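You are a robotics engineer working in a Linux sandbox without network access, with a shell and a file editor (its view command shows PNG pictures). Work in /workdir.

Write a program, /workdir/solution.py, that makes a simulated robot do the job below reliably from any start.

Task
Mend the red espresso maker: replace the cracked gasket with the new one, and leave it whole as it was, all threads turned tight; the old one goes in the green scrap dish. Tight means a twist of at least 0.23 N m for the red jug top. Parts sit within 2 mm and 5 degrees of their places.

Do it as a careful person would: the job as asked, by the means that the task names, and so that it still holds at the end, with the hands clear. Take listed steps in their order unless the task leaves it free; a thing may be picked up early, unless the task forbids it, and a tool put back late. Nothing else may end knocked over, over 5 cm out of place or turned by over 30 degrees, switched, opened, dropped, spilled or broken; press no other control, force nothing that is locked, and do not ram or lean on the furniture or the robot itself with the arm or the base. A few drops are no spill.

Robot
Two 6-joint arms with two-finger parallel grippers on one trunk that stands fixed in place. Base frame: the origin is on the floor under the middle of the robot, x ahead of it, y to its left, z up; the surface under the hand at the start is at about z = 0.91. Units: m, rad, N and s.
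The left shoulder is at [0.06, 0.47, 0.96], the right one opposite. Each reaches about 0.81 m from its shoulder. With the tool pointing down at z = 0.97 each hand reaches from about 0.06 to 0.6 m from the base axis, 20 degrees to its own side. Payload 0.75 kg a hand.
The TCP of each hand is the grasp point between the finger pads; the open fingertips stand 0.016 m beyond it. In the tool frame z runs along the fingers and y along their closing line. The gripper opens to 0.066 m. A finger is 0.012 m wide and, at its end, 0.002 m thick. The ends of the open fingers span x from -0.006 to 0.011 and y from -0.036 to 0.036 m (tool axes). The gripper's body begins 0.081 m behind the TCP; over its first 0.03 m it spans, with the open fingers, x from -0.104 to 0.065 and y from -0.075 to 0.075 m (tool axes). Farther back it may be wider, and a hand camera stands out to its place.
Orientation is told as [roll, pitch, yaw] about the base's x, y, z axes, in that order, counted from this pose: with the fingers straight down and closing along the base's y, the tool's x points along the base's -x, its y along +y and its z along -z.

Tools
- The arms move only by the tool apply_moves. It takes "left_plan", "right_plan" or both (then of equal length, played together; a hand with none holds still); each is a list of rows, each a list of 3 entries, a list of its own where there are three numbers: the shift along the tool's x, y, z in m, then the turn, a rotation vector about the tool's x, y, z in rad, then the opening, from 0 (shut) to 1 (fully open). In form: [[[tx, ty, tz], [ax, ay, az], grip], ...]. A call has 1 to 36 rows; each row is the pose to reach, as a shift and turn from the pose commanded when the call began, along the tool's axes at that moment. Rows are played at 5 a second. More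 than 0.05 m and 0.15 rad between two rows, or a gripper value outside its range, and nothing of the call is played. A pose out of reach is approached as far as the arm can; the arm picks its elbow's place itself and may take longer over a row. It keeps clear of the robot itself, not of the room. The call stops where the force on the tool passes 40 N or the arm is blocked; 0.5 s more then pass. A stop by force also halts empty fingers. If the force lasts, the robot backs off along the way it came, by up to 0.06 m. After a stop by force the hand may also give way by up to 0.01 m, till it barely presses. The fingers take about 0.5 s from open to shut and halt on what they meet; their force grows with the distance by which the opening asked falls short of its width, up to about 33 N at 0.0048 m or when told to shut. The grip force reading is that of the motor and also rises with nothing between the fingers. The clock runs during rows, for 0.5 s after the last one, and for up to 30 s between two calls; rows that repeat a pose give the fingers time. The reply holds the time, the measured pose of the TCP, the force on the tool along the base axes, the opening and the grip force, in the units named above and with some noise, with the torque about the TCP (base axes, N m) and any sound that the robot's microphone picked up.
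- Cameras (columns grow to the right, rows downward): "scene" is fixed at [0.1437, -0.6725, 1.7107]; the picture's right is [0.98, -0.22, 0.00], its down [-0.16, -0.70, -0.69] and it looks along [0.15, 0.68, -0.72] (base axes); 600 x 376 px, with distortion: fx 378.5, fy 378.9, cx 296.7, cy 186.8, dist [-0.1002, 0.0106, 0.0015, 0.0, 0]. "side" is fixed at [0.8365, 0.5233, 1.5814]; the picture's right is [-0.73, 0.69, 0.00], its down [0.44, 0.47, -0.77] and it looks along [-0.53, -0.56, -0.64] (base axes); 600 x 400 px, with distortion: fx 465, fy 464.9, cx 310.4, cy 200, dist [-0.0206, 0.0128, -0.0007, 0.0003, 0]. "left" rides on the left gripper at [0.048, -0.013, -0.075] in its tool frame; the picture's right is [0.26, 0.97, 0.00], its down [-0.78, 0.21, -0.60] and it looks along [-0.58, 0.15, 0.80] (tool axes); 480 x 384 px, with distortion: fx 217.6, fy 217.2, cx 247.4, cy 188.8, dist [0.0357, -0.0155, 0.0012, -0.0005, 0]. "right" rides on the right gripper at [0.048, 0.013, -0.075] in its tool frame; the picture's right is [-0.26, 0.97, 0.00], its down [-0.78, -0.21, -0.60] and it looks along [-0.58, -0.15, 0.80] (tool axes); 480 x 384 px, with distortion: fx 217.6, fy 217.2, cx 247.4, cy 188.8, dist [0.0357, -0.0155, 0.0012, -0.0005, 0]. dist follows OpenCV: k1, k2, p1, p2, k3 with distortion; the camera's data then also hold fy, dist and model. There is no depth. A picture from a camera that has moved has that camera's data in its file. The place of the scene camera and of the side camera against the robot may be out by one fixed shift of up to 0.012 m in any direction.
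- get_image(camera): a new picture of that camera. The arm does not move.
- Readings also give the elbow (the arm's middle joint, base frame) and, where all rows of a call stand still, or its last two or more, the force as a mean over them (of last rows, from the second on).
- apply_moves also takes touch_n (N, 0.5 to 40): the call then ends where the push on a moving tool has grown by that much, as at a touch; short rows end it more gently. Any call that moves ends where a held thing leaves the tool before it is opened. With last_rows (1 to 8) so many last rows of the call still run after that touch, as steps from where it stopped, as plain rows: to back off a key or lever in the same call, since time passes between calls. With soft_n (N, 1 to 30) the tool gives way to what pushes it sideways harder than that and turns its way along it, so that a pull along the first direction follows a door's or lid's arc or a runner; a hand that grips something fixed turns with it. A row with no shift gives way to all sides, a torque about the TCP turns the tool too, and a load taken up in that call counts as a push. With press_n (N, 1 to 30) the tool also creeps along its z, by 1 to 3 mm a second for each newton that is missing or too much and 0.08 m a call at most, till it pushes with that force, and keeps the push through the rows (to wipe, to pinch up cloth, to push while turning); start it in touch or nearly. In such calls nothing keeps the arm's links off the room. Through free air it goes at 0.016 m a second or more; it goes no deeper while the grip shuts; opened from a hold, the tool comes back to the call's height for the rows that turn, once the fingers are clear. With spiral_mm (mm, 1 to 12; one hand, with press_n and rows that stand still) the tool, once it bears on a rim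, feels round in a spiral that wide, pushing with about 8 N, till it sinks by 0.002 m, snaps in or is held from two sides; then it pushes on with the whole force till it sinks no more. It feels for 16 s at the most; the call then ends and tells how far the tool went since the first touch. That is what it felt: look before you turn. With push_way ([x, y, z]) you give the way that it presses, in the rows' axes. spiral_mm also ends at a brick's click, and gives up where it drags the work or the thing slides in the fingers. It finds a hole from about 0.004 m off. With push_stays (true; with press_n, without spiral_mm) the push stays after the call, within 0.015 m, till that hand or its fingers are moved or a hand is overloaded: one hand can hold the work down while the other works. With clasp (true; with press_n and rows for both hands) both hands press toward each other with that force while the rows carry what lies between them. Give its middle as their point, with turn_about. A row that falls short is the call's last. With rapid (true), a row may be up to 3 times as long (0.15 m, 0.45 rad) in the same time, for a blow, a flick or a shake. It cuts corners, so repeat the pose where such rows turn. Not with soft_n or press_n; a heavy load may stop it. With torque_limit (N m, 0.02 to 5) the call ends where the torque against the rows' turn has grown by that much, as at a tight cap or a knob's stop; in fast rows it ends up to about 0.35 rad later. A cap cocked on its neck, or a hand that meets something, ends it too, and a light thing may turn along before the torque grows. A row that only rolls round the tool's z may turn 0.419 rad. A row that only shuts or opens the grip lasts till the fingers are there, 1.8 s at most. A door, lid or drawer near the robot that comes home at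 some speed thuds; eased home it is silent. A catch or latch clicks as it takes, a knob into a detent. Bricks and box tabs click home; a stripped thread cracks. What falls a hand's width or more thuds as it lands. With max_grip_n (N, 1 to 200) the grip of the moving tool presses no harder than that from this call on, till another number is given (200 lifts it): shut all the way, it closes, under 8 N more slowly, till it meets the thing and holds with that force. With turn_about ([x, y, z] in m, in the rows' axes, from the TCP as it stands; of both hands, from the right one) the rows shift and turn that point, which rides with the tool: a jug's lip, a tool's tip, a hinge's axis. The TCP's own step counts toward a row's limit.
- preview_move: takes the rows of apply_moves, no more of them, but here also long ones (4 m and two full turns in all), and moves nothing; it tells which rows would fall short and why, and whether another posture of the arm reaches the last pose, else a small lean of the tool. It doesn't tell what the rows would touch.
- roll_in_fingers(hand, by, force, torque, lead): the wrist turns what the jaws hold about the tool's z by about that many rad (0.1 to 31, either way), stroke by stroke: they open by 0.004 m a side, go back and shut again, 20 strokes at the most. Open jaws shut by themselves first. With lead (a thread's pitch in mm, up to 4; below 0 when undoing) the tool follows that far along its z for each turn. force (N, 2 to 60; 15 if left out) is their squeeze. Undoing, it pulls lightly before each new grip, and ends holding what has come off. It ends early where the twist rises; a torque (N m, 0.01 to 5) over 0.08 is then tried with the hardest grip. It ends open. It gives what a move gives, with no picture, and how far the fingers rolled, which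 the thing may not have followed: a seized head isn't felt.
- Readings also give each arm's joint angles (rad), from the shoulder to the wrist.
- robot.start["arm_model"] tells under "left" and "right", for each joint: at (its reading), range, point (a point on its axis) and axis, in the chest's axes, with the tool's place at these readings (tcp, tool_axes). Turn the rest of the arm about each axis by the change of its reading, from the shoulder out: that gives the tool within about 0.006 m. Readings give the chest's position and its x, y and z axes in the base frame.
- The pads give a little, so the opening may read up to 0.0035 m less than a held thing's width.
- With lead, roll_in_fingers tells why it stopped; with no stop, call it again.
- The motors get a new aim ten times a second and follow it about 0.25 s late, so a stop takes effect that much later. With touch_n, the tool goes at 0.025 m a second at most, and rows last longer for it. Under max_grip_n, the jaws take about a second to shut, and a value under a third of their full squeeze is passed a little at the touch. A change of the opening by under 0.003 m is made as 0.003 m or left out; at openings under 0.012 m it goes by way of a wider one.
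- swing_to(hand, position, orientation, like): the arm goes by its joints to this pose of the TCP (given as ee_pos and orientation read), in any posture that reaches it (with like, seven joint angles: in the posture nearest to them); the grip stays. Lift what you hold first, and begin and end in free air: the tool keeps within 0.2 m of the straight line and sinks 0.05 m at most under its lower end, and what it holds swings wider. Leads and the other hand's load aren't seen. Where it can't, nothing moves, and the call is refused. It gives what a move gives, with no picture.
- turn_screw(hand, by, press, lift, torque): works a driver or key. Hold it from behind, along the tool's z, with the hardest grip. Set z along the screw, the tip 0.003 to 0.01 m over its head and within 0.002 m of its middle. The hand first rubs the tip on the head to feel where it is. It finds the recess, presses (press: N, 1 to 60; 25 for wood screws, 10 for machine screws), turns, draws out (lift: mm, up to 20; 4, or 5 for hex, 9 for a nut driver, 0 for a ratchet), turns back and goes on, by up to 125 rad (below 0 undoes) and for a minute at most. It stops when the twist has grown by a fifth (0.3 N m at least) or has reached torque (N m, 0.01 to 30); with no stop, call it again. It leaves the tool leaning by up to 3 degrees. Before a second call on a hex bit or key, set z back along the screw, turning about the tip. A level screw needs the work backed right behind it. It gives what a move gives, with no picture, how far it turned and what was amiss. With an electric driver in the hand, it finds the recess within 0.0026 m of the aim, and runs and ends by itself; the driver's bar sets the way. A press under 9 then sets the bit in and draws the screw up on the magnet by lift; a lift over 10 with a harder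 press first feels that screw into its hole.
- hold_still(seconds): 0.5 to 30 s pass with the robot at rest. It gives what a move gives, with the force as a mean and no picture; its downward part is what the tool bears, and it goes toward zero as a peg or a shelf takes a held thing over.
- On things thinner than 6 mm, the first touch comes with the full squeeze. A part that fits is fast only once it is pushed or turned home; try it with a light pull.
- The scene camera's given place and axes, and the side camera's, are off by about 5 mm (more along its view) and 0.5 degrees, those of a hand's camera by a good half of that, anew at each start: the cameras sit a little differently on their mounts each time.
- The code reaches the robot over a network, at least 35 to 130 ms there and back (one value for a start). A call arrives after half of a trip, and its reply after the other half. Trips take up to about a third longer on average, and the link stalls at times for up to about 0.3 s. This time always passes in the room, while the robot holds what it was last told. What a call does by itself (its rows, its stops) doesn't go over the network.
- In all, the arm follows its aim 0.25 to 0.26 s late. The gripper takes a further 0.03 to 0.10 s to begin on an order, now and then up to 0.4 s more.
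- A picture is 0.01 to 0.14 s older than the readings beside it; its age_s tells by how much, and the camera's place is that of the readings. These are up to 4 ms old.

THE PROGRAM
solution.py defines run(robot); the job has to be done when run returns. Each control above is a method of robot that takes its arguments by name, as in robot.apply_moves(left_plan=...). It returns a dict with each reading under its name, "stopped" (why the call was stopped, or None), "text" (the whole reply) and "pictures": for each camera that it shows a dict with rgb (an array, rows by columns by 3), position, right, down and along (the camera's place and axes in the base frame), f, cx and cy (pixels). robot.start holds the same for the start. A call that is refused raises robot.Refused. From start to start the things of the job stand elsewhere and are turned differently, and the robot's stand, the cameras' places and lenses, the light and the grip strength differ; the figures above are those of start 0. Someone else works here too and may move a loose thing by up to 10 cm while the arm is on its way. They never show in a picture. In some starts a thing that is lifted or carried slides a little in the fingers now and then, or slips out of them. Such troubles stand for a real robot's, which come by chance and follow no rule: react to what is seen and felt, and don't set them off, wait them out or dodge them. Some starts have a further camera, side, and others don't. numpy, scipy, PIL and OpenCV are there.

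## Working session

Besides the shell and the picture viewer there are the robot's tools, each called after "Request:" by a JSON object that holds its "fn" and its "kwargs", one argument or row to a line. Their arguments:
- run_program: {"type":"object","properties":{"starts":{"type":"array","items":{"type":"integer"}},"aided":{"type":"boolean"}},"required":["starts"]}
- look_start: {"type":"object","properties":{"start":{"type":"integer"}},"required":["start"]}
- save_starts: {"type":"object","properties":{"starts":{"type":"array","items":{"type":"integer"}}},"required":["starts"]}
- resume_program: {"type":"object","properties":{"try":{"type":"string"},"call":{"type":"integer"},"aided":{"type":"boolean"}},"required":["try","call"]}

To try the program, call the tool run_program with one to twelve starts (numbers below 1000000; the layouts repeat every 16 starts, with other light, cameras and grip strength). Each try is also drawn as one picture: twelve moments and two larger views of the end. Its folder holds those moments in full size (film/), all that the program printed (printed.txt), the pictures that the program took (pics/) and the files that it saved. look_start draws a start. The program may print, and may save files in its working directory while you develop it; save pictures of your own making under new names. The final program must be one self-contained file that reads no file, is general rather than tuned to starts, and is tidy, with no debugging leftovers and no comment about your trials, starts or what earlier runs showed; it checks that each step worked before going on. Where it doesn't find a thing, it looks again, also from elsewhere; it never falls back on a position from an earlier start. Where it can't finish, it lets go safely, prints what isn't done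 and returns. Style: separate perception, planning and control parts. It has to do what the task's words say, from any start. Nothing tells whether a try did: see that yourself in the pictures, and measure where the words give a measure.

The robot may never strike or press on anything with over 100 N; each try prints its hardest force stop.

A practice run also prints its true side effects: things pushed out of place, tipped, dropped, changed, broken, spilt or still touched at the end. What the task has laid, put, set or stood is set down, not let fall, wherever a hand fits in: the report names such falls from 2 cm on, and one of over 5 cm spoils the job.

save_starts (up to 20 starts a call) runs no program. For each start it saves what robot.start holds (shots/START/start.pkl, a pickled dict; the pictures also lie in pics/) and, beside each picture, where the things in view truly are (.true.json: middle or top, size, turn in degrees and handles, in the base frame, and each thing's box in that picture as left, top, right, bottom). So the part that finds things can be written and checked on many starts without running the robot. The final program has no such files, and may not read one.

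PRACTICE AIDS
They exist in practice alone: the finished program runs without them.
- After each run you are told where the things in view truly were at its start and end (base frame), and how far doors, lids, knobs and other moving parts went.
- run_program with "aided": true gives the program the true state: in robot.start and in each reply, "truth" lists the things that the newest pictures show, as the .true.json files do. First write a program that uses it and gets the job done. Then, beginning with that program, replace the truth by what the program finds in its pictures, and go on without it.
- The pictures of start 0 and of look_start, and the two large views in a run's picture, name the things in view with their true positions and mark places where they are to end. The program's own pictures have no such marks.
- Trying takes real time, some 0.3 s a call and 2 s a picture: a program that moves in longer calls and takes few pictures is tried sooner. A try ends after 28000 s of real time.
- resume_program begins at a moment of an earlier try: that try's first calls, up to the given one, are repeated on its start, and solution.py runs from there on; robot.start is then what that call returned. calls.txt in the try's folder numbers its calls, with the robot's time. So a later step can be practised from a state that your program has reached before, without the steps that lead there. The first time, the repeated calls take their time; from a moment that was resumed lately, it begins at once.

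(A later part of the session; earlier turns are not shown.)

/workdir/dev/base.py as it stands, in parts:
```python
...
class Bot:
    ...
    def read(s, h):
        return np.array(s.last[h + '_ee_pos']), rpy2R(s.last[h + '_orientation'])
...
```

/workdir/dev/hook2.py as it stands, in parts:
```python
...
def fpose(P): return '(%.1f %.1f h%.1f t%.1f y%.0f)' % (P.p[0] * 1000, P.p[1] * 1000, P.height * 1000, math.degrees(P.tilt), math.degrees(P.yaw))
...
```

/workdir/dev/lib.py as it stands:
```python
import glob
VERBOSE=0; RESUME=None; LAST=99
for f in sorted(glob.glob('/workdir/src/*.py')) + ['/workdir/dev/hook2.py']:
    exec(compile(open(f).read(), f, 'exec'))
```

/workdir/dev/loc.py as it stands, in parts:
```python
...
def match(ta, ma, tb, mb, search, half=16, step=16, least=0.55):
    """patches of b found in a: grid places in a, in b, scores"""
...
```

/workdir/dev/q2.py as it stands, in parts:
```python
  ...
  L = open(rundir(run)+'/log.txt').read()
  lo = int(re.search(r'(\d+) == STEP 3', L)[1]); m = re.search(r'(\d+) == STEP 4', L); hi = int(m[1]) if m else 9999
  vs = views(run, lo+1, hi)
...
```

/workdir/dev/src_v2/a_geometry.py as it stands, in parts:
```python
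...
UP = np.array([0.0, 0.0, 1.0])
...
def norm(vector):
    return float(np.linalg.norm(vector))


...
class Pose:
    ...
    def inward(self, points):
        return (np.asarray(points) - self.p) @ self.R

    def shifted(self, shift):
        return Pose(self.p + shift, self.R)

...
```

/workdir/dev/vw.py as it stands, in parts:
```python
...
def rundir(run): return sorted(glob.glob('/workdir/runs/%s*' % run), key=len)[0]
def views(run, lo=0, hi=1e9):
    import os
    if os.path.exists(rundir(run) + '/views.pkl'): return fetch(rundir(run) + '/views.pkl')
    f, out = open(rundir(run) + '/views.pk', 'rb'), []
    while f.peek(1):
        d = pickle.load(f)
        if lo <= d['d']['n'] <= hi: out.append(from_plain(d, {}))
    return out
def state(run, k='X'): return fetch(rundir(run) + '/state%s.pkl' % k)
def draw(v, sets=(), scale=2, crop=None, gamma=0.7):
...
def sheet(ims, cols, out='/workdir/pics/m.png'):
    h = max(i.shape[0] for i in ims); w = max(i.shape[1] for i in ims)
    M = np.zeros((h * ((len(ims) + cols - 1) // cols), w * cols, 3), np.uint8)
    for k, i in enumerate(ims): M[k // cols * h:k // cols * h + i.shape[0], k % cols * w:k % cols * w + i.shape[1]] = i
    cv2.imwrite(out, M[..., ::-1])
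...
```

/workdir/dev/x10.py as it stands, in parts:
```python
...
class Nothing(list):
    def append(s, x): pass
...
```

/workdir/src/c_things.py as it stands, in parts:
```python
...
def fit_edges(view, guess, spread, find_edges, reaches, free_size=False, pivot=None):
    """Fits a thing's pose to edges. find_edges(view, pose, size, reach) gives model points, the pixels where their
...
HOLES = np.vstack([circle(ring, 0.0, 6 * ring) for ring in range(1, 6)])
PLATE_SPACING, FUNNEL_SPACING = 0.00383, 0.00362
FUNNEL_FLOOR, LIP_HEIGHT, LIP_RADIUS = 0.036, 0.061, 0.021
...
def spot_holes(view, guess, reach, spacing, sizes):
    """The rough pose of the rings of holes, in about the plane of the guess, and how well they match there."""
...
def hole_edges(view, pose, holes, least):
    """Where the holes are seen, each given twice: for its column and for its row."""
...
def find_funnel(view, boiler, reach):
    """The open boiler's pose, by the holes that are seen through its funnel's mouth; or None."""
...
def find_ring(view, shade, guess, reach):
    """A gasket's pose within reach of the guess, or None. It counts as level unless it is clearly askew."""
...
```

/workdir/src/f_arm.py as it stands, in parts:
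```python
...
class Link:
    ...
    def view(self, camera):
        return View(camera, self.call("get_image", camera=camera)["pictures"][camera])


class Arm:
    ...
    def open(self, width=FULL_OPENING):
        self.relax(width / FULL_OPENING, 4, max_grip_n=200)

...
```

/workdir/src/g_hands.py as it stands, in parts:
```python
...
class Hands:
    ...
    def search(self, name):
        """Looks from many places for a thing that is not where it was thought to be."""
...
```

View /workdir/pics/m.png

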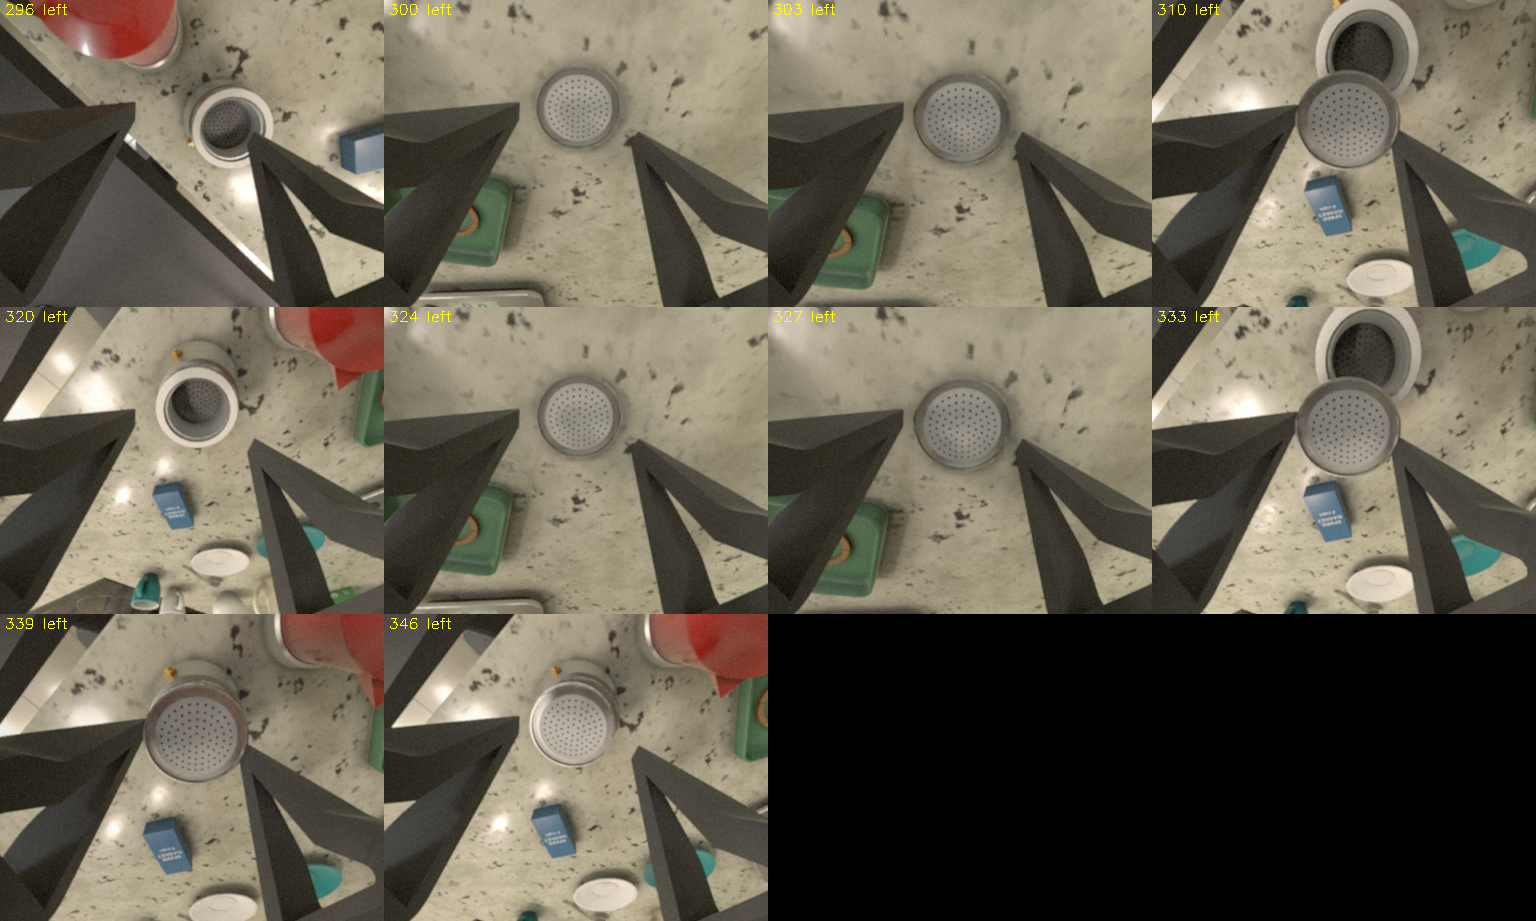

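```bash
cd /workdir; cat > dev/q3.py <<'EOF'
exec(open('/workdir/dev/vw.py').read())
import re
ims=[]
for run in sys.argv[1:]:
  job = state(run, 5); w = job.world
  L = open(rundir(run)+'/log.txt').read()
  lo = int(re.search(r'(\d+) == STEP 5', L)[1]); m = re.search(r'(\d+) == STEP 6', L); hi = int(m[1]) if m else lo+60
  print(run, fpose(w.places['boiler']), fpose(w.places['new gasket']))
  B = w.places['boiler']; G = w.places['new gasket']
  for v in views(run, lo, hi):
    if norm((v.pose.p - B.p)[:2]) > 0.09: continue
    T = lambda k: [(t['centre'], t.get('tilt')) for t in v.truth if k in t['name']]
    pl = T('plate')
    if pl and abs(pl[0][0][2] - 0.974) < 0.002 and v.opening > 0.06 and '26' not in run: continue
    pose, score = spot_holes(v, B.shifted(UP * FUNNEL_FLOOR), 0.015, FUNNEL_SPACING, (1.0,))
    f = find_funnel(v, B, 0.015); f2 = find_funnel(v, B, 0.12)
    r = find_ring(v, whiteness, G, 0.015)
    print(' ', v.n, 'op %.3f' % v.opening, 'score %.2f' % score, f and ((f.p - B.p)[:2]*1000).round(1), f2 and ((f2.p - B.p)[:2]*1000).round(1), 'ring', r and ((r.p - G.p)*1000).round(1), T('two-cup'), T('new gasket'), pl)
EOF
python3 dev/q3.py 052_start26 052_start16 052_start17 052_start20 052_start21 052_start23 052_start24 052_start25 052_start29 052_start30 052_start31
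```

```text
052_start26 (334.8 89.0 h0.0 t0.0 y51) (335.2 88.8 h63.5 t0.0 y66)
  296 op 0.066 score 0.60 [-0.  0.] [-0.  0.] ring [-0.  0.  0.] [([0.334, 0.092, 0.939], 0), ([0.333, 0.09, 0.944], 0)] [([0.334, 0.09, 0.971], 0)] [([0.364, 0.373, 0.913], 0)]
  310 op 0.055 score 0.37 None None ring [ 0.2 -0.2 -0.6] [([0.334, 0.092, 0.939], 0), ([0.333, 0.09, 0.944], 0)] [([0.334, 0.09, 0.971], 0)] [([0.35, 0.062, 0.992], 0)]
  320 op 0.066 score 0.51 [0.6 0. ] [0.6 0. ] ring [ 0.  -0.  -0.2] [([0.334, 0.092, 0.939], 0), ([0.333, 0.09, 0.944], 0)] [([0.334, 0.09, 0.971], 0)] [([0.365, 0.374, 0.913], 0)]
  333 op 0.055 score 0.38 [0.1 0.4] [0.1 0.4] ring [ 0.2 -0.2 -0.6] [([0.334, 0.092, 0.939], 0), ([0.333, 0.09, 0.944], 0)] [([0.334, 0.09, 0.971], 0)] [([0.352, 0.061, 0.991], 0)]
  339 op 0.055 score 0.13 None None ring None [([0.334, 0.092, 0.939], 0), ([0.333, 0.09, 0.944], 0)] [([0.334, 0.09, 0.971], 0)] [([0.334, 0.091, 0.976], 0)]
  346 op 0.066 score 0.12 None None ring None [([0.333, 0.091, 0.939], 0), ([0.333, 0.091, 0.944], 0)] [([0.332, 0.086, 0.972], 4)] [([0.333, 0.086, 0.975], 4)]
  348 op 0.066 score 0.12 None None ring None [([0.333, 0.091, 0.939], 0), ([0.333, 0.091, 0.944], 0)] [([0.332, 0.086, 0.972], 4)] [([0.333, 0.086, 0.975], 4)]
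  352 op 0.066 score 0.11 None None ring None [([0.333, 0.091, 0.939], 0), ([0.333, 0.091, 0.944], 0)] [([0.332, 0.086, 0.972], 4)] [([0.333, 0.086, 0.975], 4)]
052_start16 (379.5 119.4 h0.0 t0.0 y42) (379.6 119.0 h62.5 t0.0 y42)
  181 op 0.066 score 0.75 [ 0. -0.] [ 0. -0.] ring [ 0.  0. -0.] [([0.381, 0.117, 0.939], 0), ([0.382, 0.116, 0.944], 0)] [([0.382, 0.116, 0.971], 0)] [([0.397, 0.385, 0.913], 0)]
  194 op 0.055 score 0.52 [0.2 0.4] [0.2 0.4] ring [ 0.2 -0.1  0.1] [([0.381, 0.117, 0.939], 0), ([0.382, 0.116, 0.944], 0)] [([0.382, 0.116, 0.971], 0)] [([0.398, 0.085, 0.99], 2)]
  198 op 0.055 score 0.12 None None ring None [([0.381, 0.117, 0.939], 0), ([0.382, 0.116, 0.944], 0)] [([0.382, 0.116, 0.971], 0)] [([0.382, 0.117, 0.978], 0)]
052_start17 (369.2 128.0 h0.0 t0.0 y77) (369.2 127.8 h63.3 t0.0 y17)
  287 op 0.066 score 0.47 [-0.  0.] [-0.  0.] ring [0. 0. 0.] [([0.373, 0.129, 0.939], 0), ([0.373, 0.13, 0.944], 0)] [([0.373, 0.129, 0.971], 0)] [([0.46, 0.225, 0.913], 0)]
  308 op 0.055 score 0.47 [0.3 0.8] [0.3 0.8] ring [ 0.3 -0.1 -0.1] [([0.373, 0.129, 0.939], 0), ([0.373, 0.13, 0.944], 0)] [([0.373, 0.129, 0.971], 0)] [([0.399, 0.106, 0.988], 0)]
  312 op 0.055 score 0.12 None None ring None [([0.373, 0.129, 0.939], 0), ([0.373, 0.13, 0.944], 0)] [([0.373, 0.129, 0.971], 0)] [([0.372, 0.132, 0.977], 1)]
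052_start20 (359.2 221.3 h0.0 t0.0 y3) (359.7 221.0 h63.0 t0.0 y18)
  209 op 0.066 score 0.56 [0. 0.] [0. 0.] ring [-0.  0.  0.] [([0.36, 0.221, 0.939], 0), ([0.36, 0.22, 0.944], 0)] [([0.36, 0.219, 0.971], 0)] [([0.501, 0.462, 0.913], 0)]
  227 op 0.055 score 0.43 [0.2 0.7] [0.2 0.7] ring [ 0.3  0.1 -0.1] [([0.36, 0.221, 0.939], 0), ([0.36, 0.22, 0.944], 0)] [([0.36, 0.219, 0.971], 0)] [([0.383, 0.197, 0.993], 0)]
  232 op 0.055 score 0.13 None None ring None [([0.36, 0.221, 0.939], 0), ([0.36, 0.22, 0.944], 0)] [([0.36, 0.219, 0.971], 0)] [([0.359, 0.221, 0.978], 1)]
052_start21 (321.3 89.2 h0.0 t0.0 y55) (320.7 89.3 h62.8 t0.0 y25)
  235 op 0.066 score 0.64 [-0.  0.] [-0.  0.] ring [ 0. -0.  0.] [([0.321, 0.094, 0.939], 0), ([0.321, 0.094, 0.944], 0)] [([0.32, 0.094, 0.971], 0)] [([0.335, 0.183, 0.913], 0)]
  249 op 0.055 score 0.49 [ 0.7 -0.4] [ 0.7 -0.4] ring [ 0.3 -0.3 -0.2] [([0.321, 0.094, 0.939], 0), ([0.321, 0.094, 0.944], 0)] [([0.32, 0.094, 0.971], 0)] [([0.307, 0.062, 0.988], 0)]
  253 op 0.055 score 0.13 None None ring None [([0.321, 0.094, 0.939], 0), ([0.321, 0.094, 0.944], 0)] [([0.32, 0.094, 0.971], 0)] [([0.323, 0.097, 0.979], 1)]
052_start23 (426.2 174.0 h0.0 t0.0 y5) (426.3 173.7 h62.8 t0.0 y20)
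  248 op 0.066 score 0.76 [-0. -0.] [-0. -0.] ring [0. 0. 0.] [([0.424, 0.174, 0.939], 0), ([0.423, 0.174, 0.944], 0)] [([0.423, 0.173, 0.971], 0)] [([0.45, 0.434, 0.913], 0)]
  264 op 0.055 score 0.62 [0.3 0.6] [0.3 0.6] ring [ 0.2  0.1 -0.4] [([0.424, 0.174, 0.939], 0), ([0.423, 0.174, 0.944], 0)] [([0.423, 0.173, 0.971], 0)] [([0.449, 0.15, 0.992], 0)]
  268 op 0.055 score 0.12 None None ring None [([0.424, 0.174, 0.939], 0), ([0.423, 0.174, 0.944], 0)] [([0.423, 0.173, 0.971], 0)] [([0.422, 0.172, 0.979], 0)]
052_start24 (336.0 139.7 h0.0 t0.0 y58) (336.2 139.3 h62.7 t0.0 y13)
  232 op 0.066 score 0.76 [ 0. -0.] [ 0. -0.] ring [-0. -0.  0.] [([0.338, 0.14, 0.939], 0), ([0.339, 0.14, 0.944], 0)] [([0.339, 0.14, 0.971], 0)] [([0.443, 0.21, 0.913], 0)]
  246 op 0.055 score 0.54 [0.5 0.5] [0.5 0.5] ring [ 0.3  0.1 -0.2] [([0.338, 0.14, 0.939], 0), ([0.339, 0.14, 0.944], 0)] [([0.339, 0.14, 0.971], 0)] [([0.363, 0.116, 0.992], 1)]
  251 op 0.055 score 0.11 None None ring None [([0.338, 0.14, 0.939], 0), ([0.339, 0.14, 0.944], 0)] [([0.339, 0.14, 0.971], 0)] [([0.339, 0.14, 0.977], 0)]
052_start25 (379.2 208.5 h0.0 t0.0 y48) (378.8 208.5 h63.1 t0.0 y33)
  334 op 0.066 score 0.45 [ 0. -0.] [ 0. -0.] ring [-0. -0. -0.] [([0.381, 0.21, 0.939], 0), ([0.382, 0.21, 0.944], 0)] [([0.381, 0.209, 0.971], 0)] [([0.503, 0.225, 0.913], 0)]
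  337 op 0.066 score 0.00 None None ring None [([0.381, 0.21, 0.939], 0)] [([0.381, 0.209, 0.971], 0)] [([0.503, 0.225, 0.913], 0)]
  341 op 0.066 score 0.00 None None ring None [([0.381, 0.21, 0.939], 0)] [([0.381, 0.209, 0.971], 0)] [([0.503, 0.225, 0.913], 0)]
  349 op 0.055 score 0.45 [0.2 0.9] [0.2 0.9] ring [ 0.4  0.2 -0.2] [([0.381, 0.21, 0.939], 0), ([0.382, 0.21, 0.944], 0)] [([0.381, 0.209, 0.971], 0)] [([0.407, 0.186, 0.992], 0)]
  353 op 0.055 score 0.11 None None ring None [([0.381, 0.21, 0.939], 0)] [([0.381, 0.209, 0.971], 0)] [([0.381, 0.211, 0.98], 1)]
052_start29 (322.8 121.4 h0.0 t0.0 y-23) (322.6 121.6 h62.9 t0.0 y22)
  221 op 0.066 score 0.59 [-0.  0.] [-0.  0.] ring [0. 0. 0.] [([0.325, 0.123, 0.939], 0), ([0.325, 0.122, 0.944], 0)] [([0.324, 0.122, 0.971], 0)] [([0.337, 0.207, 0.913], 0)]
  237 op 0.055 score 0.32 None None ring [ 0.4 -0.1 -0.5] [([0.325, 0.123, 0.939], 0), ([0.325, 0.122, 0.944], 0)] [([0.324, 0.122, 0.971], 0)] [([0.335, 0.091, 0.991], 1)]
  247 op 0.066 score 0.61 [0.7 0.1] [0.7 0.1] ring [-0.1  0.1  0.2] [([0.325, 0.123, 0.939], 0), ([0.325, 0.122, 0.944], 0)] [([0.324, 0.122, 0.971], 0)] [([0.339, 0.263, 0.913], 0)]
  262 op 0.055 score 0.29 None None ring [ 0.3  0.1 -0.5] [([0.325, 0.123, 0.939], 0), ([0.325, 0.122, 0.944], 0)] [([0.324, 0.122, 0.971], 0)] [([0.338, 0.089, 0.991], 1)]
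  271 op 0.066 score 0.61 [0.7 0.1] [0.7 0.1] ring [-0.1  0.1  0. ] [([0.325, 0.123, 0.939], 0), ([0.325, 0.122, 0.944], 0)] [([0.324, 0.122, 0.971], 0)] [([0.34, 0.262, 0.913], 0)]
  284 op 0.055 score 0.21 None None ring [ 0.3  0.1 -0.5] [([0.325, 0.123, 0.939], 0), ([0.325, 0.122, 0.944], 0)] [([0.324, 0.122, 0.971], 0)] [([0.335, 0.089, 0.991], 1)]
  293 op 0.066 score 0.60 [0.8 0.1] [0.8 0.1] ring [-0.   0.2  0.3] [([0.325, 0.123, 0.939], 0), ([0.325, 0.122, 0.944], 0)] [([0.324, 0.122, 0.971], 0)] [([0.34, 0.263, 0.913], 0)]
  306 op 0.055 score 0.39 [0.7 0.4] [0.7 0.4] ring [ 0.4 -0.  -0.5] [([0.325, 0.123, 0.939], 0), ([0.325, 0.122, 0.944], 0)] [([0.324, 0.122, 0.971], 0)] [([0.337, 0.088, 0.993], 1)]
  311 op 0.055 score 0.11 None None ring None [([0.325, 0.123, 0.939], 0)] [([0.324, 0.122, 0.971], 0)] [([0.325, 0.123, 0.979], 0)]
052_start30 (377.7 137.5 h0.0 t0.0 y89) (377.9 137.9 h63.4 t0.0 y14)
  240 op 0.066 score 0.66 [-0.  0.] [-0.  0.] ring [0. 0. 0.] [([0.38, 0.14, 0.939], 0), ([0.38, 0.139, 0.944], 0)] [([0.38, 0.139, 0.971], 0)] [([0.487, 0.196, 0.913], 0)]
  252 op 0.055 score 0.48 [0.6 0.5] [0.6 0.5] ring [ 0.1 -0.  -0.6] [([0.38, 0.14, 0.939], 0), ([0.38, 0.139, 0.944], 0)] [([0.38, 0.139, 0.971], 0)] [([0.402, 0.114, 0.99], 1)]
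  257 op 0.055 score 0.12 None None ring None [([0.38, 0.14, 0.939], 0), ([0.38, 0.139, 0.944], 0)] [([0.38, 0.139, 0.971], 0)] [([0.381, 0.139, 0.978], 1)]
052_start31 (378.4 132.7 h0.0 t0.0 y38) (377.7 132.7 h63.3 t0.0 y53)
  202 op 0.066 score 0.54 [-0. -0.] [-0. -0.] ring [-0.  0.  0.] [([0.38, 0.143, 0.939], 0), ([0.38, 0.142, 0.944], 0)] [([0.379, 0.142, 0.971], 0)] [([0.293, 0.098, 0.913], 0)]
  205 op 0.066 score 0.07 None None ring None [([0.38, 0.143, 0.939], 0)] [([0.379, 0.142, 0.971], 0)] [([0.293, 0.098, 0.913], 0)]
  208 op 0.066 score 0.01 None None ring None [([0.38, 0.143, 0.939], 0)] [([0.379, 0.142, 0.971], 0)] [([0.293, 0.098, 0.913], 0)]
  217 op 0.055 score 0.38 [0.  0.4] [0.  0.4] ring [ 0.2 -0.4 -0.3] [([0.38, 0.143, 0.939], 0), ([0.38, 0.142, 0.944], 0)] [([0.379, 0.142, 0.971], 0)] [([0.372, 0.107, 0.989], 1)]
  221 op 0.055 score 0.13 None None ring None [([0.38, 0.143, 0.939], 0)] [([0.379, 0.142, 0.971], 0)] [([0.381, 0.143, 0.978], 0)]
```

```bash
cd /workdir; cat dev/lg.py; python3 dev/lg.py 052_start26 332 347 left | cut -c1-220
```

```text
import pickle,sys,glob
log=pickle.load(open(sorted(glob.glob('/workdir/runs/%s*'%sys.argv[1]))[-1]+'/log.pkl','rb'))
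for n,name,k,r in log:
    if int(sys.argv[2])<=n<=int(sys.argv[3]):
        h=sys.argv[4] if len(sys.argv)>4 else 'left'
        if h=='text': print(n,name,k,r['text'])
        else: print(n,name[:5],{a:b for a,b in k.items() if a in('max_grip_n','camera','hand','touch_n')},r.get('clock'),r.get(h+'_ee_pos'),'F',r.get(h+'_force'),'T',r.get(h+'_torque'),'o',r.get(h+'_opening'),r.get(h+'_grasp_force'),'q',r.get(h+'_joint angles'))
332 apply {} 505.3 [0.3559, 0.0568, 1.0055] F [-7.8, 11.1, -4.3] T [-0.12, -0.17, 0.04] o 0.0554 9.6 q [0.958, 0.702, 0.0, 0.693, -0.024, 1.88, -0.021]
333 get_i {'camera': 'left'} None None F None T None o None None q None
334 apply {} 507.3 [0.3367, 0.0861, 1.0055] F [6.3, -11.0, 3.0] T [0.18, 0.08, 0.0] o 0.0554 9.4 q [0.955, 0.511, 0.0, 1.021, -0.019, 1.737, -0.031]
335 apply {} 508.3 [0.3381, 0.0872, 0.9905] F [1.3, -0.6, 2.9] T [0.11, 0.17, 0.02] o 0.0554 9.3 q [0.955, 0.517, 0.0, 1.063, -0.028, 1.698, -0.031]
336 apply {} 509.9 [0.3382, 0.087, 0.9951] F [-0.2, 0.1, 0.6] T [0.05, 0.0, 0.0] o 0.0554 9.7 q [0.955, 0.508, 0.0, 1.063, -0.028, 1.695, -0.031]
337 apply {} 511.5 [0.3384, 0.087, 0.9903] F [-0.3, 0.3, -2.3] T [-0.23, -0.09, 0.0] o 0.0554 9.7 q [0.955, 0.518, 0.0, 1.063, -0.028, 1.696, -0.031]
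338 apply {} 513.1 [0.3382, 0.0868, 0.9913] F [2.9, -4.3, 1.2] T [0.05, 0.03, -0.02] o 0.0554 9.4 q [0.955, 0.515, 0.0, 1.063, -0.028, 1.695, -0.031]
339 get_i {'camera': 'left'} None None F None T None o None None q None
340 apply {} 515.3 [0.3386, 0.0864, 0.9901] F [2.0, -1.5, -0.8] T [-0.08, -0.09, 0.01] o 0.0554 9.0 q [0.955, 0.517, 0.0, 1.066, -0.028, 1.688, -0.031]
341 apply {} 516.8 [0.3382, 0.0867, 0.9899] F [0.8, -1.8, 0.6] T [-0.02, 0.02, 0.07] o 0.0554 9.8 q [0.955, 0.517, 0.0, 1.066, -0.028, 1.689, -0.026]
342 apply {} 518.4 [0.3384, 0.0865, 0.9896] F [5.4, -7.9, 7.6] T [0.05, 0.32, -0.01] o 0.0554 9.8 q [0.955, 0.518, 0.0, 1.065, -0.028, 1.691, -0.033]
343 apply {'max_grip_n': 200} 519.8 [0.3387, 0.0865, 0.9894] F [3.5, -4.4, 2.0] T [0.1, 0.15, 0.0] o 0.0659 0.1 q [0.955, 0.518, 0.0, 1.066, -0.028, 1.689, -0.033]
344 apply {} 521.1 [0.3382, 0.0869, 1.014] F [-4.7, 6.6, -4.5] T [-0.11, -0.13, 0.05] o 0.0659 0.2 q [0.955, 0.518, 0.0, 0.983, -0.028, 1.772, -0.033]
345 apply {'max_grip_n': 200} 522.5 [0.3384, 0.0871, 1.014] F [4.4, -5.8, 2.0] T [0.12, 0.1, 0.0] o 0.0659 0.1 q [0.955, 0.518, 0.0, 0.983, -0.028, 1.772, -0.033]
346 get_i {'camera': 'left'} None None F None T None o None None q None
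347 swing {'hand': 'left'} 524.1 [0.3375, 0.0818, 1.0143] F [-5.5, 9.3, -4.1] T [-0.17, -0.08, -0.03] o 0.0659 0.0 q [0.974, 0.574, 0.0, 0.892, -0.061, 1.848, -0.009]
```

```bash
cd /workdir; awk '$1>=60 && $1<=135' runs/052_start24/log.txt | cut -c1-200; python3 dev/lg.py 052_start24 112 121 left | cut -c1-220;  python3 dev/lg.py 052_start24 112 121 right | cut -c1-220; awk '$1>=520 && $1<=580' runs/052_start24/log.txt | cut -c1-200
```

```text
71 CRANK 7:32 14:18 22:08 29:09 36:07 53:02 70:01 73:06
71 twirl 4.8776 0.1381 0.0029
75 likeness 40 0.3546 0.3172
79 STOPPED stopped in row 4 (left hand): the force on the tool passed its limit at 48 N (the readings are from after the stop); the commanded pose is now the mea
86    held jug None guess (343.9 154.6 h4.6 t0.1 y47) T [0.354, 0.159, 1.019] y-134.0 t6 [0.959, 1.08]
86 jug height 0.0007
88 SETBACK the arm was stopped with the jug
99 twirl 0.6000 0.1442 -0.0001
103 likeness 40 0.4495 0.3958
107 STOPPED stopped in row 4 (left hand): the force on the tool passed its limit at 52 N (the readings are from after the stop); the commanded pose is now the mea
113 jug height -0.0006
115 SETBACK the arm was stopped with the jug
116 SETBACK swing_to was refused: it found no way there; nothing moved
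117 SETBACK swing_to was refused: it found no way there; nothing moved
128 twirl 3.3000 0.1426 0.0013
132 likeness 40 0.9934 -0.2451
112 apply {} 182.6 [0.3467, 0.1407, 1.073] F [-5.4, 5.6, 1.5] T [-0.07, -0.2, -0.01] o 0.0151 32.1 q [0.853, 0.29, 0.0, 1.14, 0.002, 1.728, 0.318]
113 get_i {'camera': 'left'} None None F None T None o None None q None
114 apply {'max_grip_n': 200} 184.6 [0.3469, 0.1407, 1.0719] F [2.8, -1.5, 0.0] T [-0.04, -0.01, 0.0] o 0.0332 0.0 q [0.853, 0.293, 0.0, 1.138, 0.002, 1.731, 0.318]
115 apply {} 185.9 [0.3462, 0.1411, 1.0986] F [-5.8, 7.4, -5.7] T [-0.11, -0.1, -0.02] o 0.0332 0.0 q [0.853, 0.312, 0.0, 1.019, 0.002, 1.833, 0.318]
118 swing {'hand': 'right'} 189.5 [0.3462, 0.1411, 1.0997] F [-5.4, 5.9, -4.4] T [-0.06, -0.08, 0.0] o 0.0332 0.0 q [0.853, 0.314, 0.0, 1.012, 0.002, 1.836, 0.318]
119 swing {'hand': 'left'} 190.7 [0.2939, 0.2014, 1.1456] F [4.6, -6.1, 3.8] T [-0.08, -0.12, -0.03] o 0.0332 0.1 q [0.853, 0.049, 0.0, 1.222, 0.002, 1.895, 0.318]
120 swing {'hand': 'left'} 192.9 [0.2925, 0.1986, 1.1458] F [3.9, -5.6, 3.8] T [0.12, 0.1, 0.02] o 0.0332 0.1 q [0.859, 0.037, 0.0, 1.237, 0.007, 1.868, -1.62]
121 swing {'hand': 'left'} 194.0 [0.3444, 0.1389, 1.101] F [-6.1, 6.9, -3.9] T [0.12, 0.12, -0.04] o 0.0332 0.0 q [0.859, 0.3, 0.0, 1.03, 0.007, 1.815, -1.62]
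112 apply {} 182.6 [0.2508, -0.4455, 1.1336] F [-0.3, -0.2, 0.3] T [0.03, 0.0, -0.01] o 0.0659 0.1 q [0.087, -0.524, 0.0, 1.812, 0.042, 1.841, -0.059]
113 get_i {'camera': 'left'} None None F None T None o None None q None
114 apply {'max_grip_n': 200} 184.6 [0.2508, -0.4455, 1.1336] F [-0.6, 0.7, 0.5] T [-0.01, -0.01, -0.04] o 0.0659 0.0 q [0.087, -0.524, 0.0, 1.812, 0.042, 1.841, -0.059]
115 apply {} 185.9 [0.2508, -0.4455, 1.1336] F [0.1, -0.4, 0.7] T [0.02, 0.0, 0.04] o 0.0659 0.0 q [0.087, -0.524, 0.0, 1.812, 0.04, 1.841, -0.059]
118 swing {'hand': 'right'} 189.5 [0.3246, 0.0035, 0.9857] F [0.7, 0.4, 0.9] T [-0.08, -0.01, -0.12] o 0.0659 0.1 q [0.918, 0.234, 0.0, 1.979, -1.063, -0.459, 0.88]
119 swing {'hand': 'left'} 190.7 [0.3238, 0.0035, 0.9853] F [0.1, -0.4, 1.8] T [-0.08, -0.02, -0.16] o 0.0659 0.0 q [0.918, 0.234, 0.0, 1.979, -1.065, -0.461, 0.88]
120 swing {'hand': 'left'} 192.9 [0.3235, 0.0036, 0.9845] F [-0.7, -0.9, 2.8] T [-0.07, -0.02, -0.14] o 0.0659 0.1 q [0.92, 0.234, 0.0, 1.981, -1.065, -0.461, 0.88]
121 swing {'hand': 'left'} 194.0 [0.3233, 0.0035, 0.9842] F [-2.0, 0.9, 1.1] T [-0.08, -0.02, -0.13] o 0.0659 0.0 q [0.92, 0.236, 0.0, 1.981, -1.065, -0.461, 0.88]
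527 centre 0.0565
531 centre 0.0554 [ 0.12  0.04  0.73 -3.09  0.16  0.14]
542 centre 0.0561
549 centre 0.0554 [-1.02 -0.11  0.28  0.39 19.48 -6.73]
554 valve (331.6 147.1 h0.0 t0.0 y75) None
554 carry jug left True (331.6 147.1 h6.0 t0.0 y-105)
557    recheck jug False (320.6 270.8 h-49.4 t0.0 y176) T [0.319, 0.356, 0.963] y-6.0 t0 [0.91, 1.017]
557 SETBACK the jug is not where it was
566 centre 0.0561
570 centre 0.0554 [ 0.06  0.08  0.83 -1.74  0.07  0.1 ]
579 centre 0.0561
```

```bash
cd /workdir; awk '$1>=85 && $1<=135' runs/052_start30/log.txt | cut -c1-200; echo; awk '$1>=240 && $1<=280' runs/052_start31/log.txt | cut -c1-200; echo;  awk '$1>=230 && $1<=290' runs/052_start17/log.txt | cut -c1-200; echo; awk '$1>=190 && $1<=250' runs/052_start23/log.txt | cut -c1-200; grep -h likeness runs/052_start*/log.txt | sort -k4 | tr '\n' ';'
```

```text
94 CRANK 6:36 13:25 20:18 28:10 36:07 52:08 69:13 72:10
94 twirl 4.8788 0.1084 0.0018
98 likeness 40 0.4518 0.5478
104 valve (378.2 134.7 h0.0 t0.0 y11) 261.3134
104 SETBACK the jug does not come off
108 SETBACK the jug has moved
117 twirl 2.7320 0.0667 -0.0003
129 twirl 2.7320 0.1843 -0.0038
133 likeness 40 0.9971 -0.1248

241 centre 0.0547 [ 0.18 -0.28  0.35 -5.03  1.62 -2.41]
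251 centre 0.0561
255 centre 0.0547 [-0.34 -0.5  -0.33  2.36 16.69 -1.22]
258 == STEP 6 screw the jug on tight pics 50 729s clock 398.5000
260 valve (378.0 133.3 h0.0 t0.0 y52) None
260 carry jug left True (378.0 133.3 h6.0 t0.0 y-128)
263 SETBACK the jug has moved
271 centre 0.0561
278 centre 0.0547 [-0.1  -0.04  0.43 -1.64  0.75 -0.7 ]

230 == STEP 4 fit the new gasket pics 48 807s clock 356.9000
230 carry new gasket left True (369.5 128.2 h62.5 t0.0 y17)
247    recheck boiler False (369.5 128.2 h0.0 t0.0 y77) T [0.373, 0.129, 0.939] y-86.0 t0 [0.91, 0.968]
255 SETBACK the boiler is not where it was
259 carry new gasket left True (369.9 128.3 h62.5 t0.0 y17)
287 == STEP 5 put the filter plate back pics 57 959s clock 447.5000
287 carry plate left True (369.2 128.0 h64.4 t0.0 y77)

197 == STEP 4 fit the new gasket pics 39 600s clock 310.2000
197 carry new gasket left True (427.9 174.1 h62.5 t0.0 y20)
209    recheck boiler False (427.9 174.1 h0.0 t0.0 y5) T [0.424, 0.174, 0.939] y-175.0 t0 [0.91, 0.968]
218 SETBACK the boiler is not where it was
222 carry new gasket left True (426.9 174.0 h62.5 t0.0 y20)
248 == STEP 5 put the filter plate back pics 48 755s clock 396.3000
248 carry plate left True (426.2 174.0 h64.4 t0.0 y5)
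94 likeness 40 0.3016 0.6235;121 likeness 40 0.3024 0.4626;75 likeness 40 0.3546 0.3172;93 likeness 40 0.4236 0.4299;90 likeness 40 0.4307 0.3522;103 likeness 40 0.4495 0.3958;98 likeness 40 0.4518 0.5478;135 likeness 40 0.4717 0.1087;482 likeness 40 0.5171 0.5721;105 likeness 40 0.5911 0.0832;898 likeness 40 0.6191 0.2204;701 likeness 40 0.9752 -0.2539;629 likeness 40 0.9781 -0.3157;514 likeness 40 0.9875 0.2028;929 likeness 40 0.9882 -0.3746;477 likeness 40 0.9886 -0.1633;455 likeness 40 0.9895 -0.1598;1267 likeness 40 0.9904 -0.0681;100 likeness 40 0.9905 -0.2124;1525 likeness 40 0.9906 -0.1197;99 likeness 40 0.9911 -0.1482;171 likeness 40 0.9912 -0.2276;878 likeness 40 0.9930 -0.1826;132 likeness 40 0.9934 -0.2451;418 likeness 40 0.9937 -0.3609;498 likeness 40 0.9940 -0.2365;113 likeness 40 0.9943 -0.2207;84 likeness 40 0.9943 -0.2245;81 likeness 40 0.9944 -0.3761;108 likeness 40 0.9946 -0.2886;508 likeness 40 0.9953 -0.1656;163 likeness 40 0.9957 -0.1679;185 likeness 40 0.9959 -0.2485;200 likeness 40 0.9965 -0.3362;133 likeness 40 0.9971 -0.1248;534 likeness 40 0.9971 -0.2182;926 likeness 40 0.9976 -0.1506;519 likeness 40 0.9977 -0.0756;576 likeness 40 0.9982 -0.0598;
```

```bash
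cd /workdir; cat > dev/q4.py <<'EOF'
exec(open('/workdir/dev/vw.py').read())
import re
ims=[]
for run in sys.argv[1:]:
  job = state(run, 4); w = job.world
  L = open(rundir(run)+'/log.txt').read()
  lo = int(re.search(r'(\d+) == STEP 4', L)[1]); m = re.search(r'(\d+) == STEP 5', L); hi = int(m[1]) if m else lo+60
  B = w.places['boiler']
  first = True
  for v in views(run, lo, hi):
    if norm((v.pose.p - B.p)[:2]) > 0.09 or v.opening > 0.01: continue
    def edges(view, pose, size, reach):
        holes, eye = HOLES * FUNNEL_SPACING, pose.inward(view.pose.p)
        crossings = holes + (eye - holes) * (LIP_HEIGHT - FUNNEL_FLOOR) / eye[2]
        return hole_edges(view, pose, holes[np.linalg.norm(crossings[:, :2], axis=1) < LIP_RADIUS - 0.0015], 25)
    pose, score = spot_holes(v, B.shifted(UP * FUNNEL_FLOOR), 0.015, FUNNEL_SPACING, (1.0,))
    p2, _, share = fit_edges(v, pose, [0.003, 0.003, 0, 0, 0, 0.1], edges, (3, 3))
    print(run, v.n, 'score %.2f share %.2f' % (score, share), edges(v, p2, 1, 3)[3], ((p2.p - B.p)[:2]*1000).round(1))
    if first: ims.append(draw(v, [], 1.5, (B.p + UP*0.05, 150)))
    first = False
sheet(ims, 6)
EOF
python3 dev/q4.py 052_start26 052_start16 052_start17 052_start20 052_start21 052_start23 052_start24 052_start25 052_start29 052_start30 052_start31
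```

```text
052_start26 286 score 0.37 share 0.88 52 [-0.1 -0.3]
052_start26 289 score 0.32 share 0.72 68 [-0.  -0.4]
052_start16 172 score 0.40 share 0.82 50 [-0.4 -0. ]
052_start16 175 score 0.36 share 0.78 50 [-0.5  0. ]
052_start17 247 score 0.25 share 0.56 106 [-0.3 -0.2]
052_start17 277 score 0.27 share 0.71 98 [-0.3 -0.2]
052_start17 280 score 0.32 share 0.77 74 [-0.3 -0.2]
052_start20 197 score 0.37 share 0.88 100 [ 0.1 -0.7]
052_start20 200 score 0.42 share 0.91 88 [ 0.2 -0.6]
052_start21 223 score 0.25 share 0.70 50 [-0.5  0.7]
052_start21 226 score 0.16 share 0.54 50 [-0.5  0.7]
052_start23 209 score 0.19 share 0.00 50 [-5.6  0.5]
052_start23 236 score 0.33 share 0.88 58 [-1.7 -0.6]
052_start23 239 score 0.32 share 0.73 60 [-1.7 -0.4]
052_start24 223 score 0.34 share 0.81 78 [-0.4 -0.3]
052_start24 226 score 0.38 share 0.91 66 [-0.4 -0.3]
052_start25 308 score 0.31 share 0.74 96 [-0.7 -0.6]
052_start25 311 score 0.29 share 0.74 82 [-0.6 -0.5]
052_start29 213 score 0.40 share 0.86 74 [-0.7 -0.3]
052_start29 216 score 0.35 share 0.79 82 [-0.7 -0.3]
052_start30 230 score 0.22 share 0.68 50 [-0.2 -0.9]
052_start30 233 score 0.32 share 0.76 66 [-0.3 -0.8]
052_start31 194 score 0.31 share 0.74 96 [-0.4  0.1]
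052_start31 197 score 0.40 share 0.88 72 [-0.4  0.2]
```

View /workdir/pics/m.png

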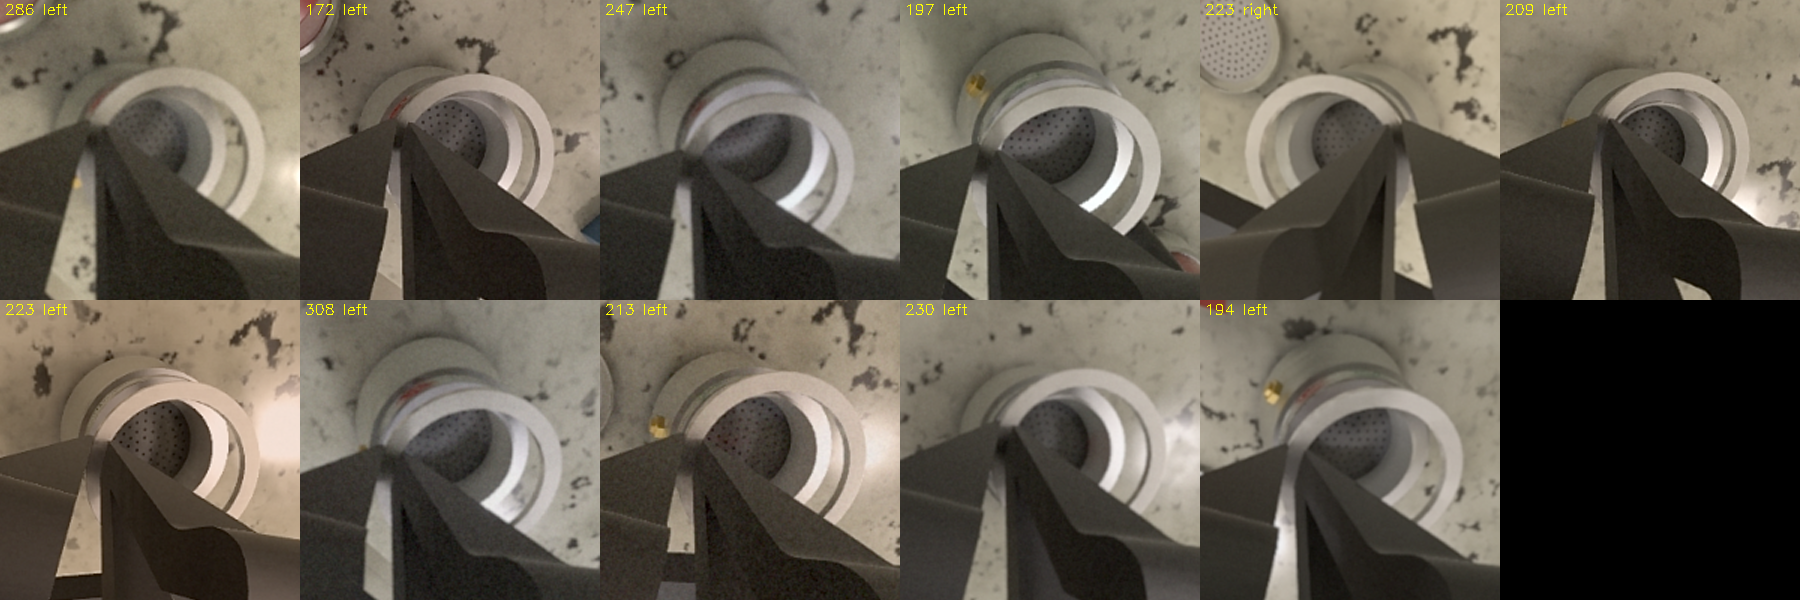

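```bash
cd /workdir; cat > dev/q5.py <<'EOF'
import re,glob,sys
import numpy as np
for f in sorted(glob.glob('/workdir/runs/%s_start*/log.txt' % sys.argv[1])):
    cs=[]; h=None; necks=[]; cr=''
    for line in open(f):
        m = re.match(r'\d+ centre (\S+) \[(.*)\]', line)
        if m: v=[float(x) for x in m[2].split()]; cs.append('%.4f y%+.2f z%+.2f r%+.0f' % (float(m[1]), v[1], v[2], v[3]))
        m = re.match(r'\d+ centre (\S+)$', line.strip())
        if m: necks.append(m[1])
        if 'settle False' in line: cs.append('nosettle')
        m = re.match(r'\d+ jug height (\S+)', line)
        if m: h=m[1]
        if 'CRANK' in line: cr=line.split()[2:]
        m = re.match(r'\d+ VERDICT (\S+) (\S+)', line)
        if m: print(f.split('/')[3][-2:], m[1][0], m[2][:5], '|', ' ; '.join(cs[-2:]), '|', necks[-2:], h, ' '.join(cr[-7:])); cs=[]; necks=[]
EOF
python3 dev/q5.py 052
```

```text
16 F -1.00 | 0.0545 y-0.10 z+0.35 r-6 ; 0.0545 y+0.48 z-0.06 r-4 | ['0.0562', '0.0560'] 0.0010 9:27 7:35 2:06 0:11 -1:32 -1:49 -1:69
16 T 0.000 | 0.0553 y-0.29 z+0.19 r-5 ; 0.0545 y-0.45 z+0.72 r+2 | ['0.0565', '0.0563'] 0.0010 8:09 6:07 3:18 1:26 0:37 0:44 -1:55
17 F -19.0 | 0.0548 y-0.08 z+0.81 r-0 ; nosettle | ['0.0564', '0.0564'] 0.0016 -2:02 -5:03 -7:04 -10:08 -13:07 -16:05 -19:03
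17 F -18.0 | 0.0552 y+0.08 z+0.51 r+0 ; nosettle | ['0.0568', '0.0566'] 0.0004 -2:04 -4:10 -8:04 -9:15 -12:12 -16:05 -18:14
17 F -1.00 | 0.0556 y+0.12 z+0.51 r-8 ; 0.0556 y+0.12 z-0.43 r-0 | ['0.0568', '0.0568'] -0.0000 -1:29 -1:52
17 F -4.00 | 0.0556 y-0.00 z-0.22 r+6 ; 0.0556 y-0.29 z-0.14 r-0 | ['0.0568', '0.0568'] 0.0014 8:31 6:31 2:06 0:19 -3:10 -3:45 -4:50
17 T 1.000 | 0.0556 y-0.37 z-0.04 r-4 ; 0.0556 y-0.08 z-0.18 r-2 | ['0.0566', '0.0564'] 0.0015 15:14 13:26 10:33 7:27 5:41 2:42 1:60
20 T -2.00 | 0.0549 y+0.35 z+0.74 r-4 ; 0.0547 y-0.43 z+0.21 r+3 | ['0.0564', '0.0564'] 0.0012 11:26 8:24 5:33 3:35 0:36 -2:45 -2:77
20 T -1.00 | 0.0546 y+0.06 z+0.45 r-1 ; 0.0546 y-0.34 z+0.15 r+3 | ['0.0564', '0.0568'] 0.0013 12:17 10:21 7:31 5:35 2:28 -1:32 0:69
21 T 0.000 | 0.0547 y+0.14 z+0.31 r+0 ; 0.0550 y+0.05 z+0.68 r+0 | ['0.0566', '0.0569'] 0.0012 12:25 9:24 7:35 4:32 1:26 -1:33 0:52
21 F -8.00 | 0.0557 y-0.26 z-0.02 r-12 ; 0.0554 y-0.13 z+0.40 r+1 | ['0.0559', '0.0559'] 0.0009 8:36 6:37 3:39 -1:18 -4:15 -7:22 -7:55
21 F -8.00 | 0.0554 y-0.03 z+0.69 r-2 ; 0.0554 y-0.11 z+0.69 r+2 | ['0.0566', '0.0566'] 0.0014 6:32 2:15 -2:10 -4:12 -7:14 -8:46 -8:55
21 T -1.00 | 0.0554 y+0.25 z+0.55 r+0 ; 0.0554 y-0.18 z-0.38 r-0 | ['0.0562', '0.0564'] 0.0008 12:26 10:35 7:31 4:41 1:35 -1:42 -2:87
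23 F 0.000 | 0.0546 y+0.07 z+0.46 r-4 ; 0.0546 y-0.67 z-0.27 r+2 | ['0.0563', '0.0563'] 0.0007 14:18 11:22 9:28 3:04 1:09 1:42 1:74
23 T -4.00 | 0.0546 y-0.62 z+0.20 r-1 ; 0.0546 y+0.10 z+0.55 r-0 | ['0.0556', '0.0563'] 0.0008 10:21 7:25 4:31 2:36 -1:33 -4:34 -4:73
24 T -1.00 | 0.0556 y-0.35 z-0.31 r+2 ; 0.0554 y-0.06 z+0.78 r+0 | ['0.0567', '0.0567'] 0.0009 11:12 9:31 7:26 5:40 3:37 0:34 -1:51
24 T 1.000 | 0.0554 y+0.08 z+0.83 r-2 ; 0.0554 y-0.10 z+0.04 r-3 | ['0.0561', '0.0561'] 0.0007 16:22 13:28 10:22 8:31 5:34 2:26 2:59
25 F -7.00 | 0.0558 y+0.03 z+0.70 r-6 ; 0.0558 y-0.12 z-0.34 r+3 | ['0.0566', '0.0566'] 0.0009 8:30 6:37 1:06 -2:05 -6:03 -7:24 -7:54
25 F -6.00 | 0.0558 y-0.23 z-0.43 r-7 ; 0.0558 y-0.25 z+0.54 r-1 | ['0.0566', '0.0566'] 0.0010 7:26 4:27 -1:03 -3:06 -6:06 -6:36 -6:52
25 T -1.00 | 0.0558 y-0.24 z+0.14 r+8 ; 0.0554 y+0.03 z+0.84 r+2 | ['0.0562', '0.0562'] 0.0009 13:18 11:23 8:21 6:34 3:32 0:37 0:57
29 F -19.0 | 0.0554 y-0.52 z+0.38 r+1 ; 0.0554 y-0.10 z-0.38 r+3 | ['0.0568', '0.0568'] 0.0010 -5:03 -7:05 -10:04 -13:05 -16:04 -18:04 -19:05
29 T -3.00 | 0.0554 y-0.40 z+0.34 r-2 ; 0.0554 y+0.11 z+0.51 r-7 | ['0.0568', '0.0568'] 0.0009 4:29 1:28 -1:29 -3:45 -3:45 -3:47 -3:59
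30 F -20.0 | 0.0554 y+0.47 z-0.22 r-7 ; 0.0554 y+0.27 z+0.14 r-1 | ['0.0568', '0.0568'] 0.0010 -5:03 -8:12 -11:12 -14:04 -16:10 -19:06 -20:10
30 T 0.000 | 0.0554 y-0.22 z+0.70 r+1 ; 0.0551 y-0.03 z+0.75 r-2 | ['0.0568', '0.0568'] 0.0000 11:22 8:21 5:32 3:28 1:36 0:49 -1:57
31 T 0.000 | 0.0547 y-0.04 z+0.43 r-2 ; 0.0547 y+0.12 z+0.59 r+2 | ['0.0561', '0.0561'] 0.0011 10:24 9:32 6:34 4:36 0:27 0:42 -1:59
31 T 1.000 | 0.0551 y-0.75 z+0.33 r-6 ; 0.0554 y-0.10 z-0.57 r-0 | ['0.0564', '0.0564'] 0.0010 14:21 11:27 8:25 7:27 4:36 2:37 1:57
```

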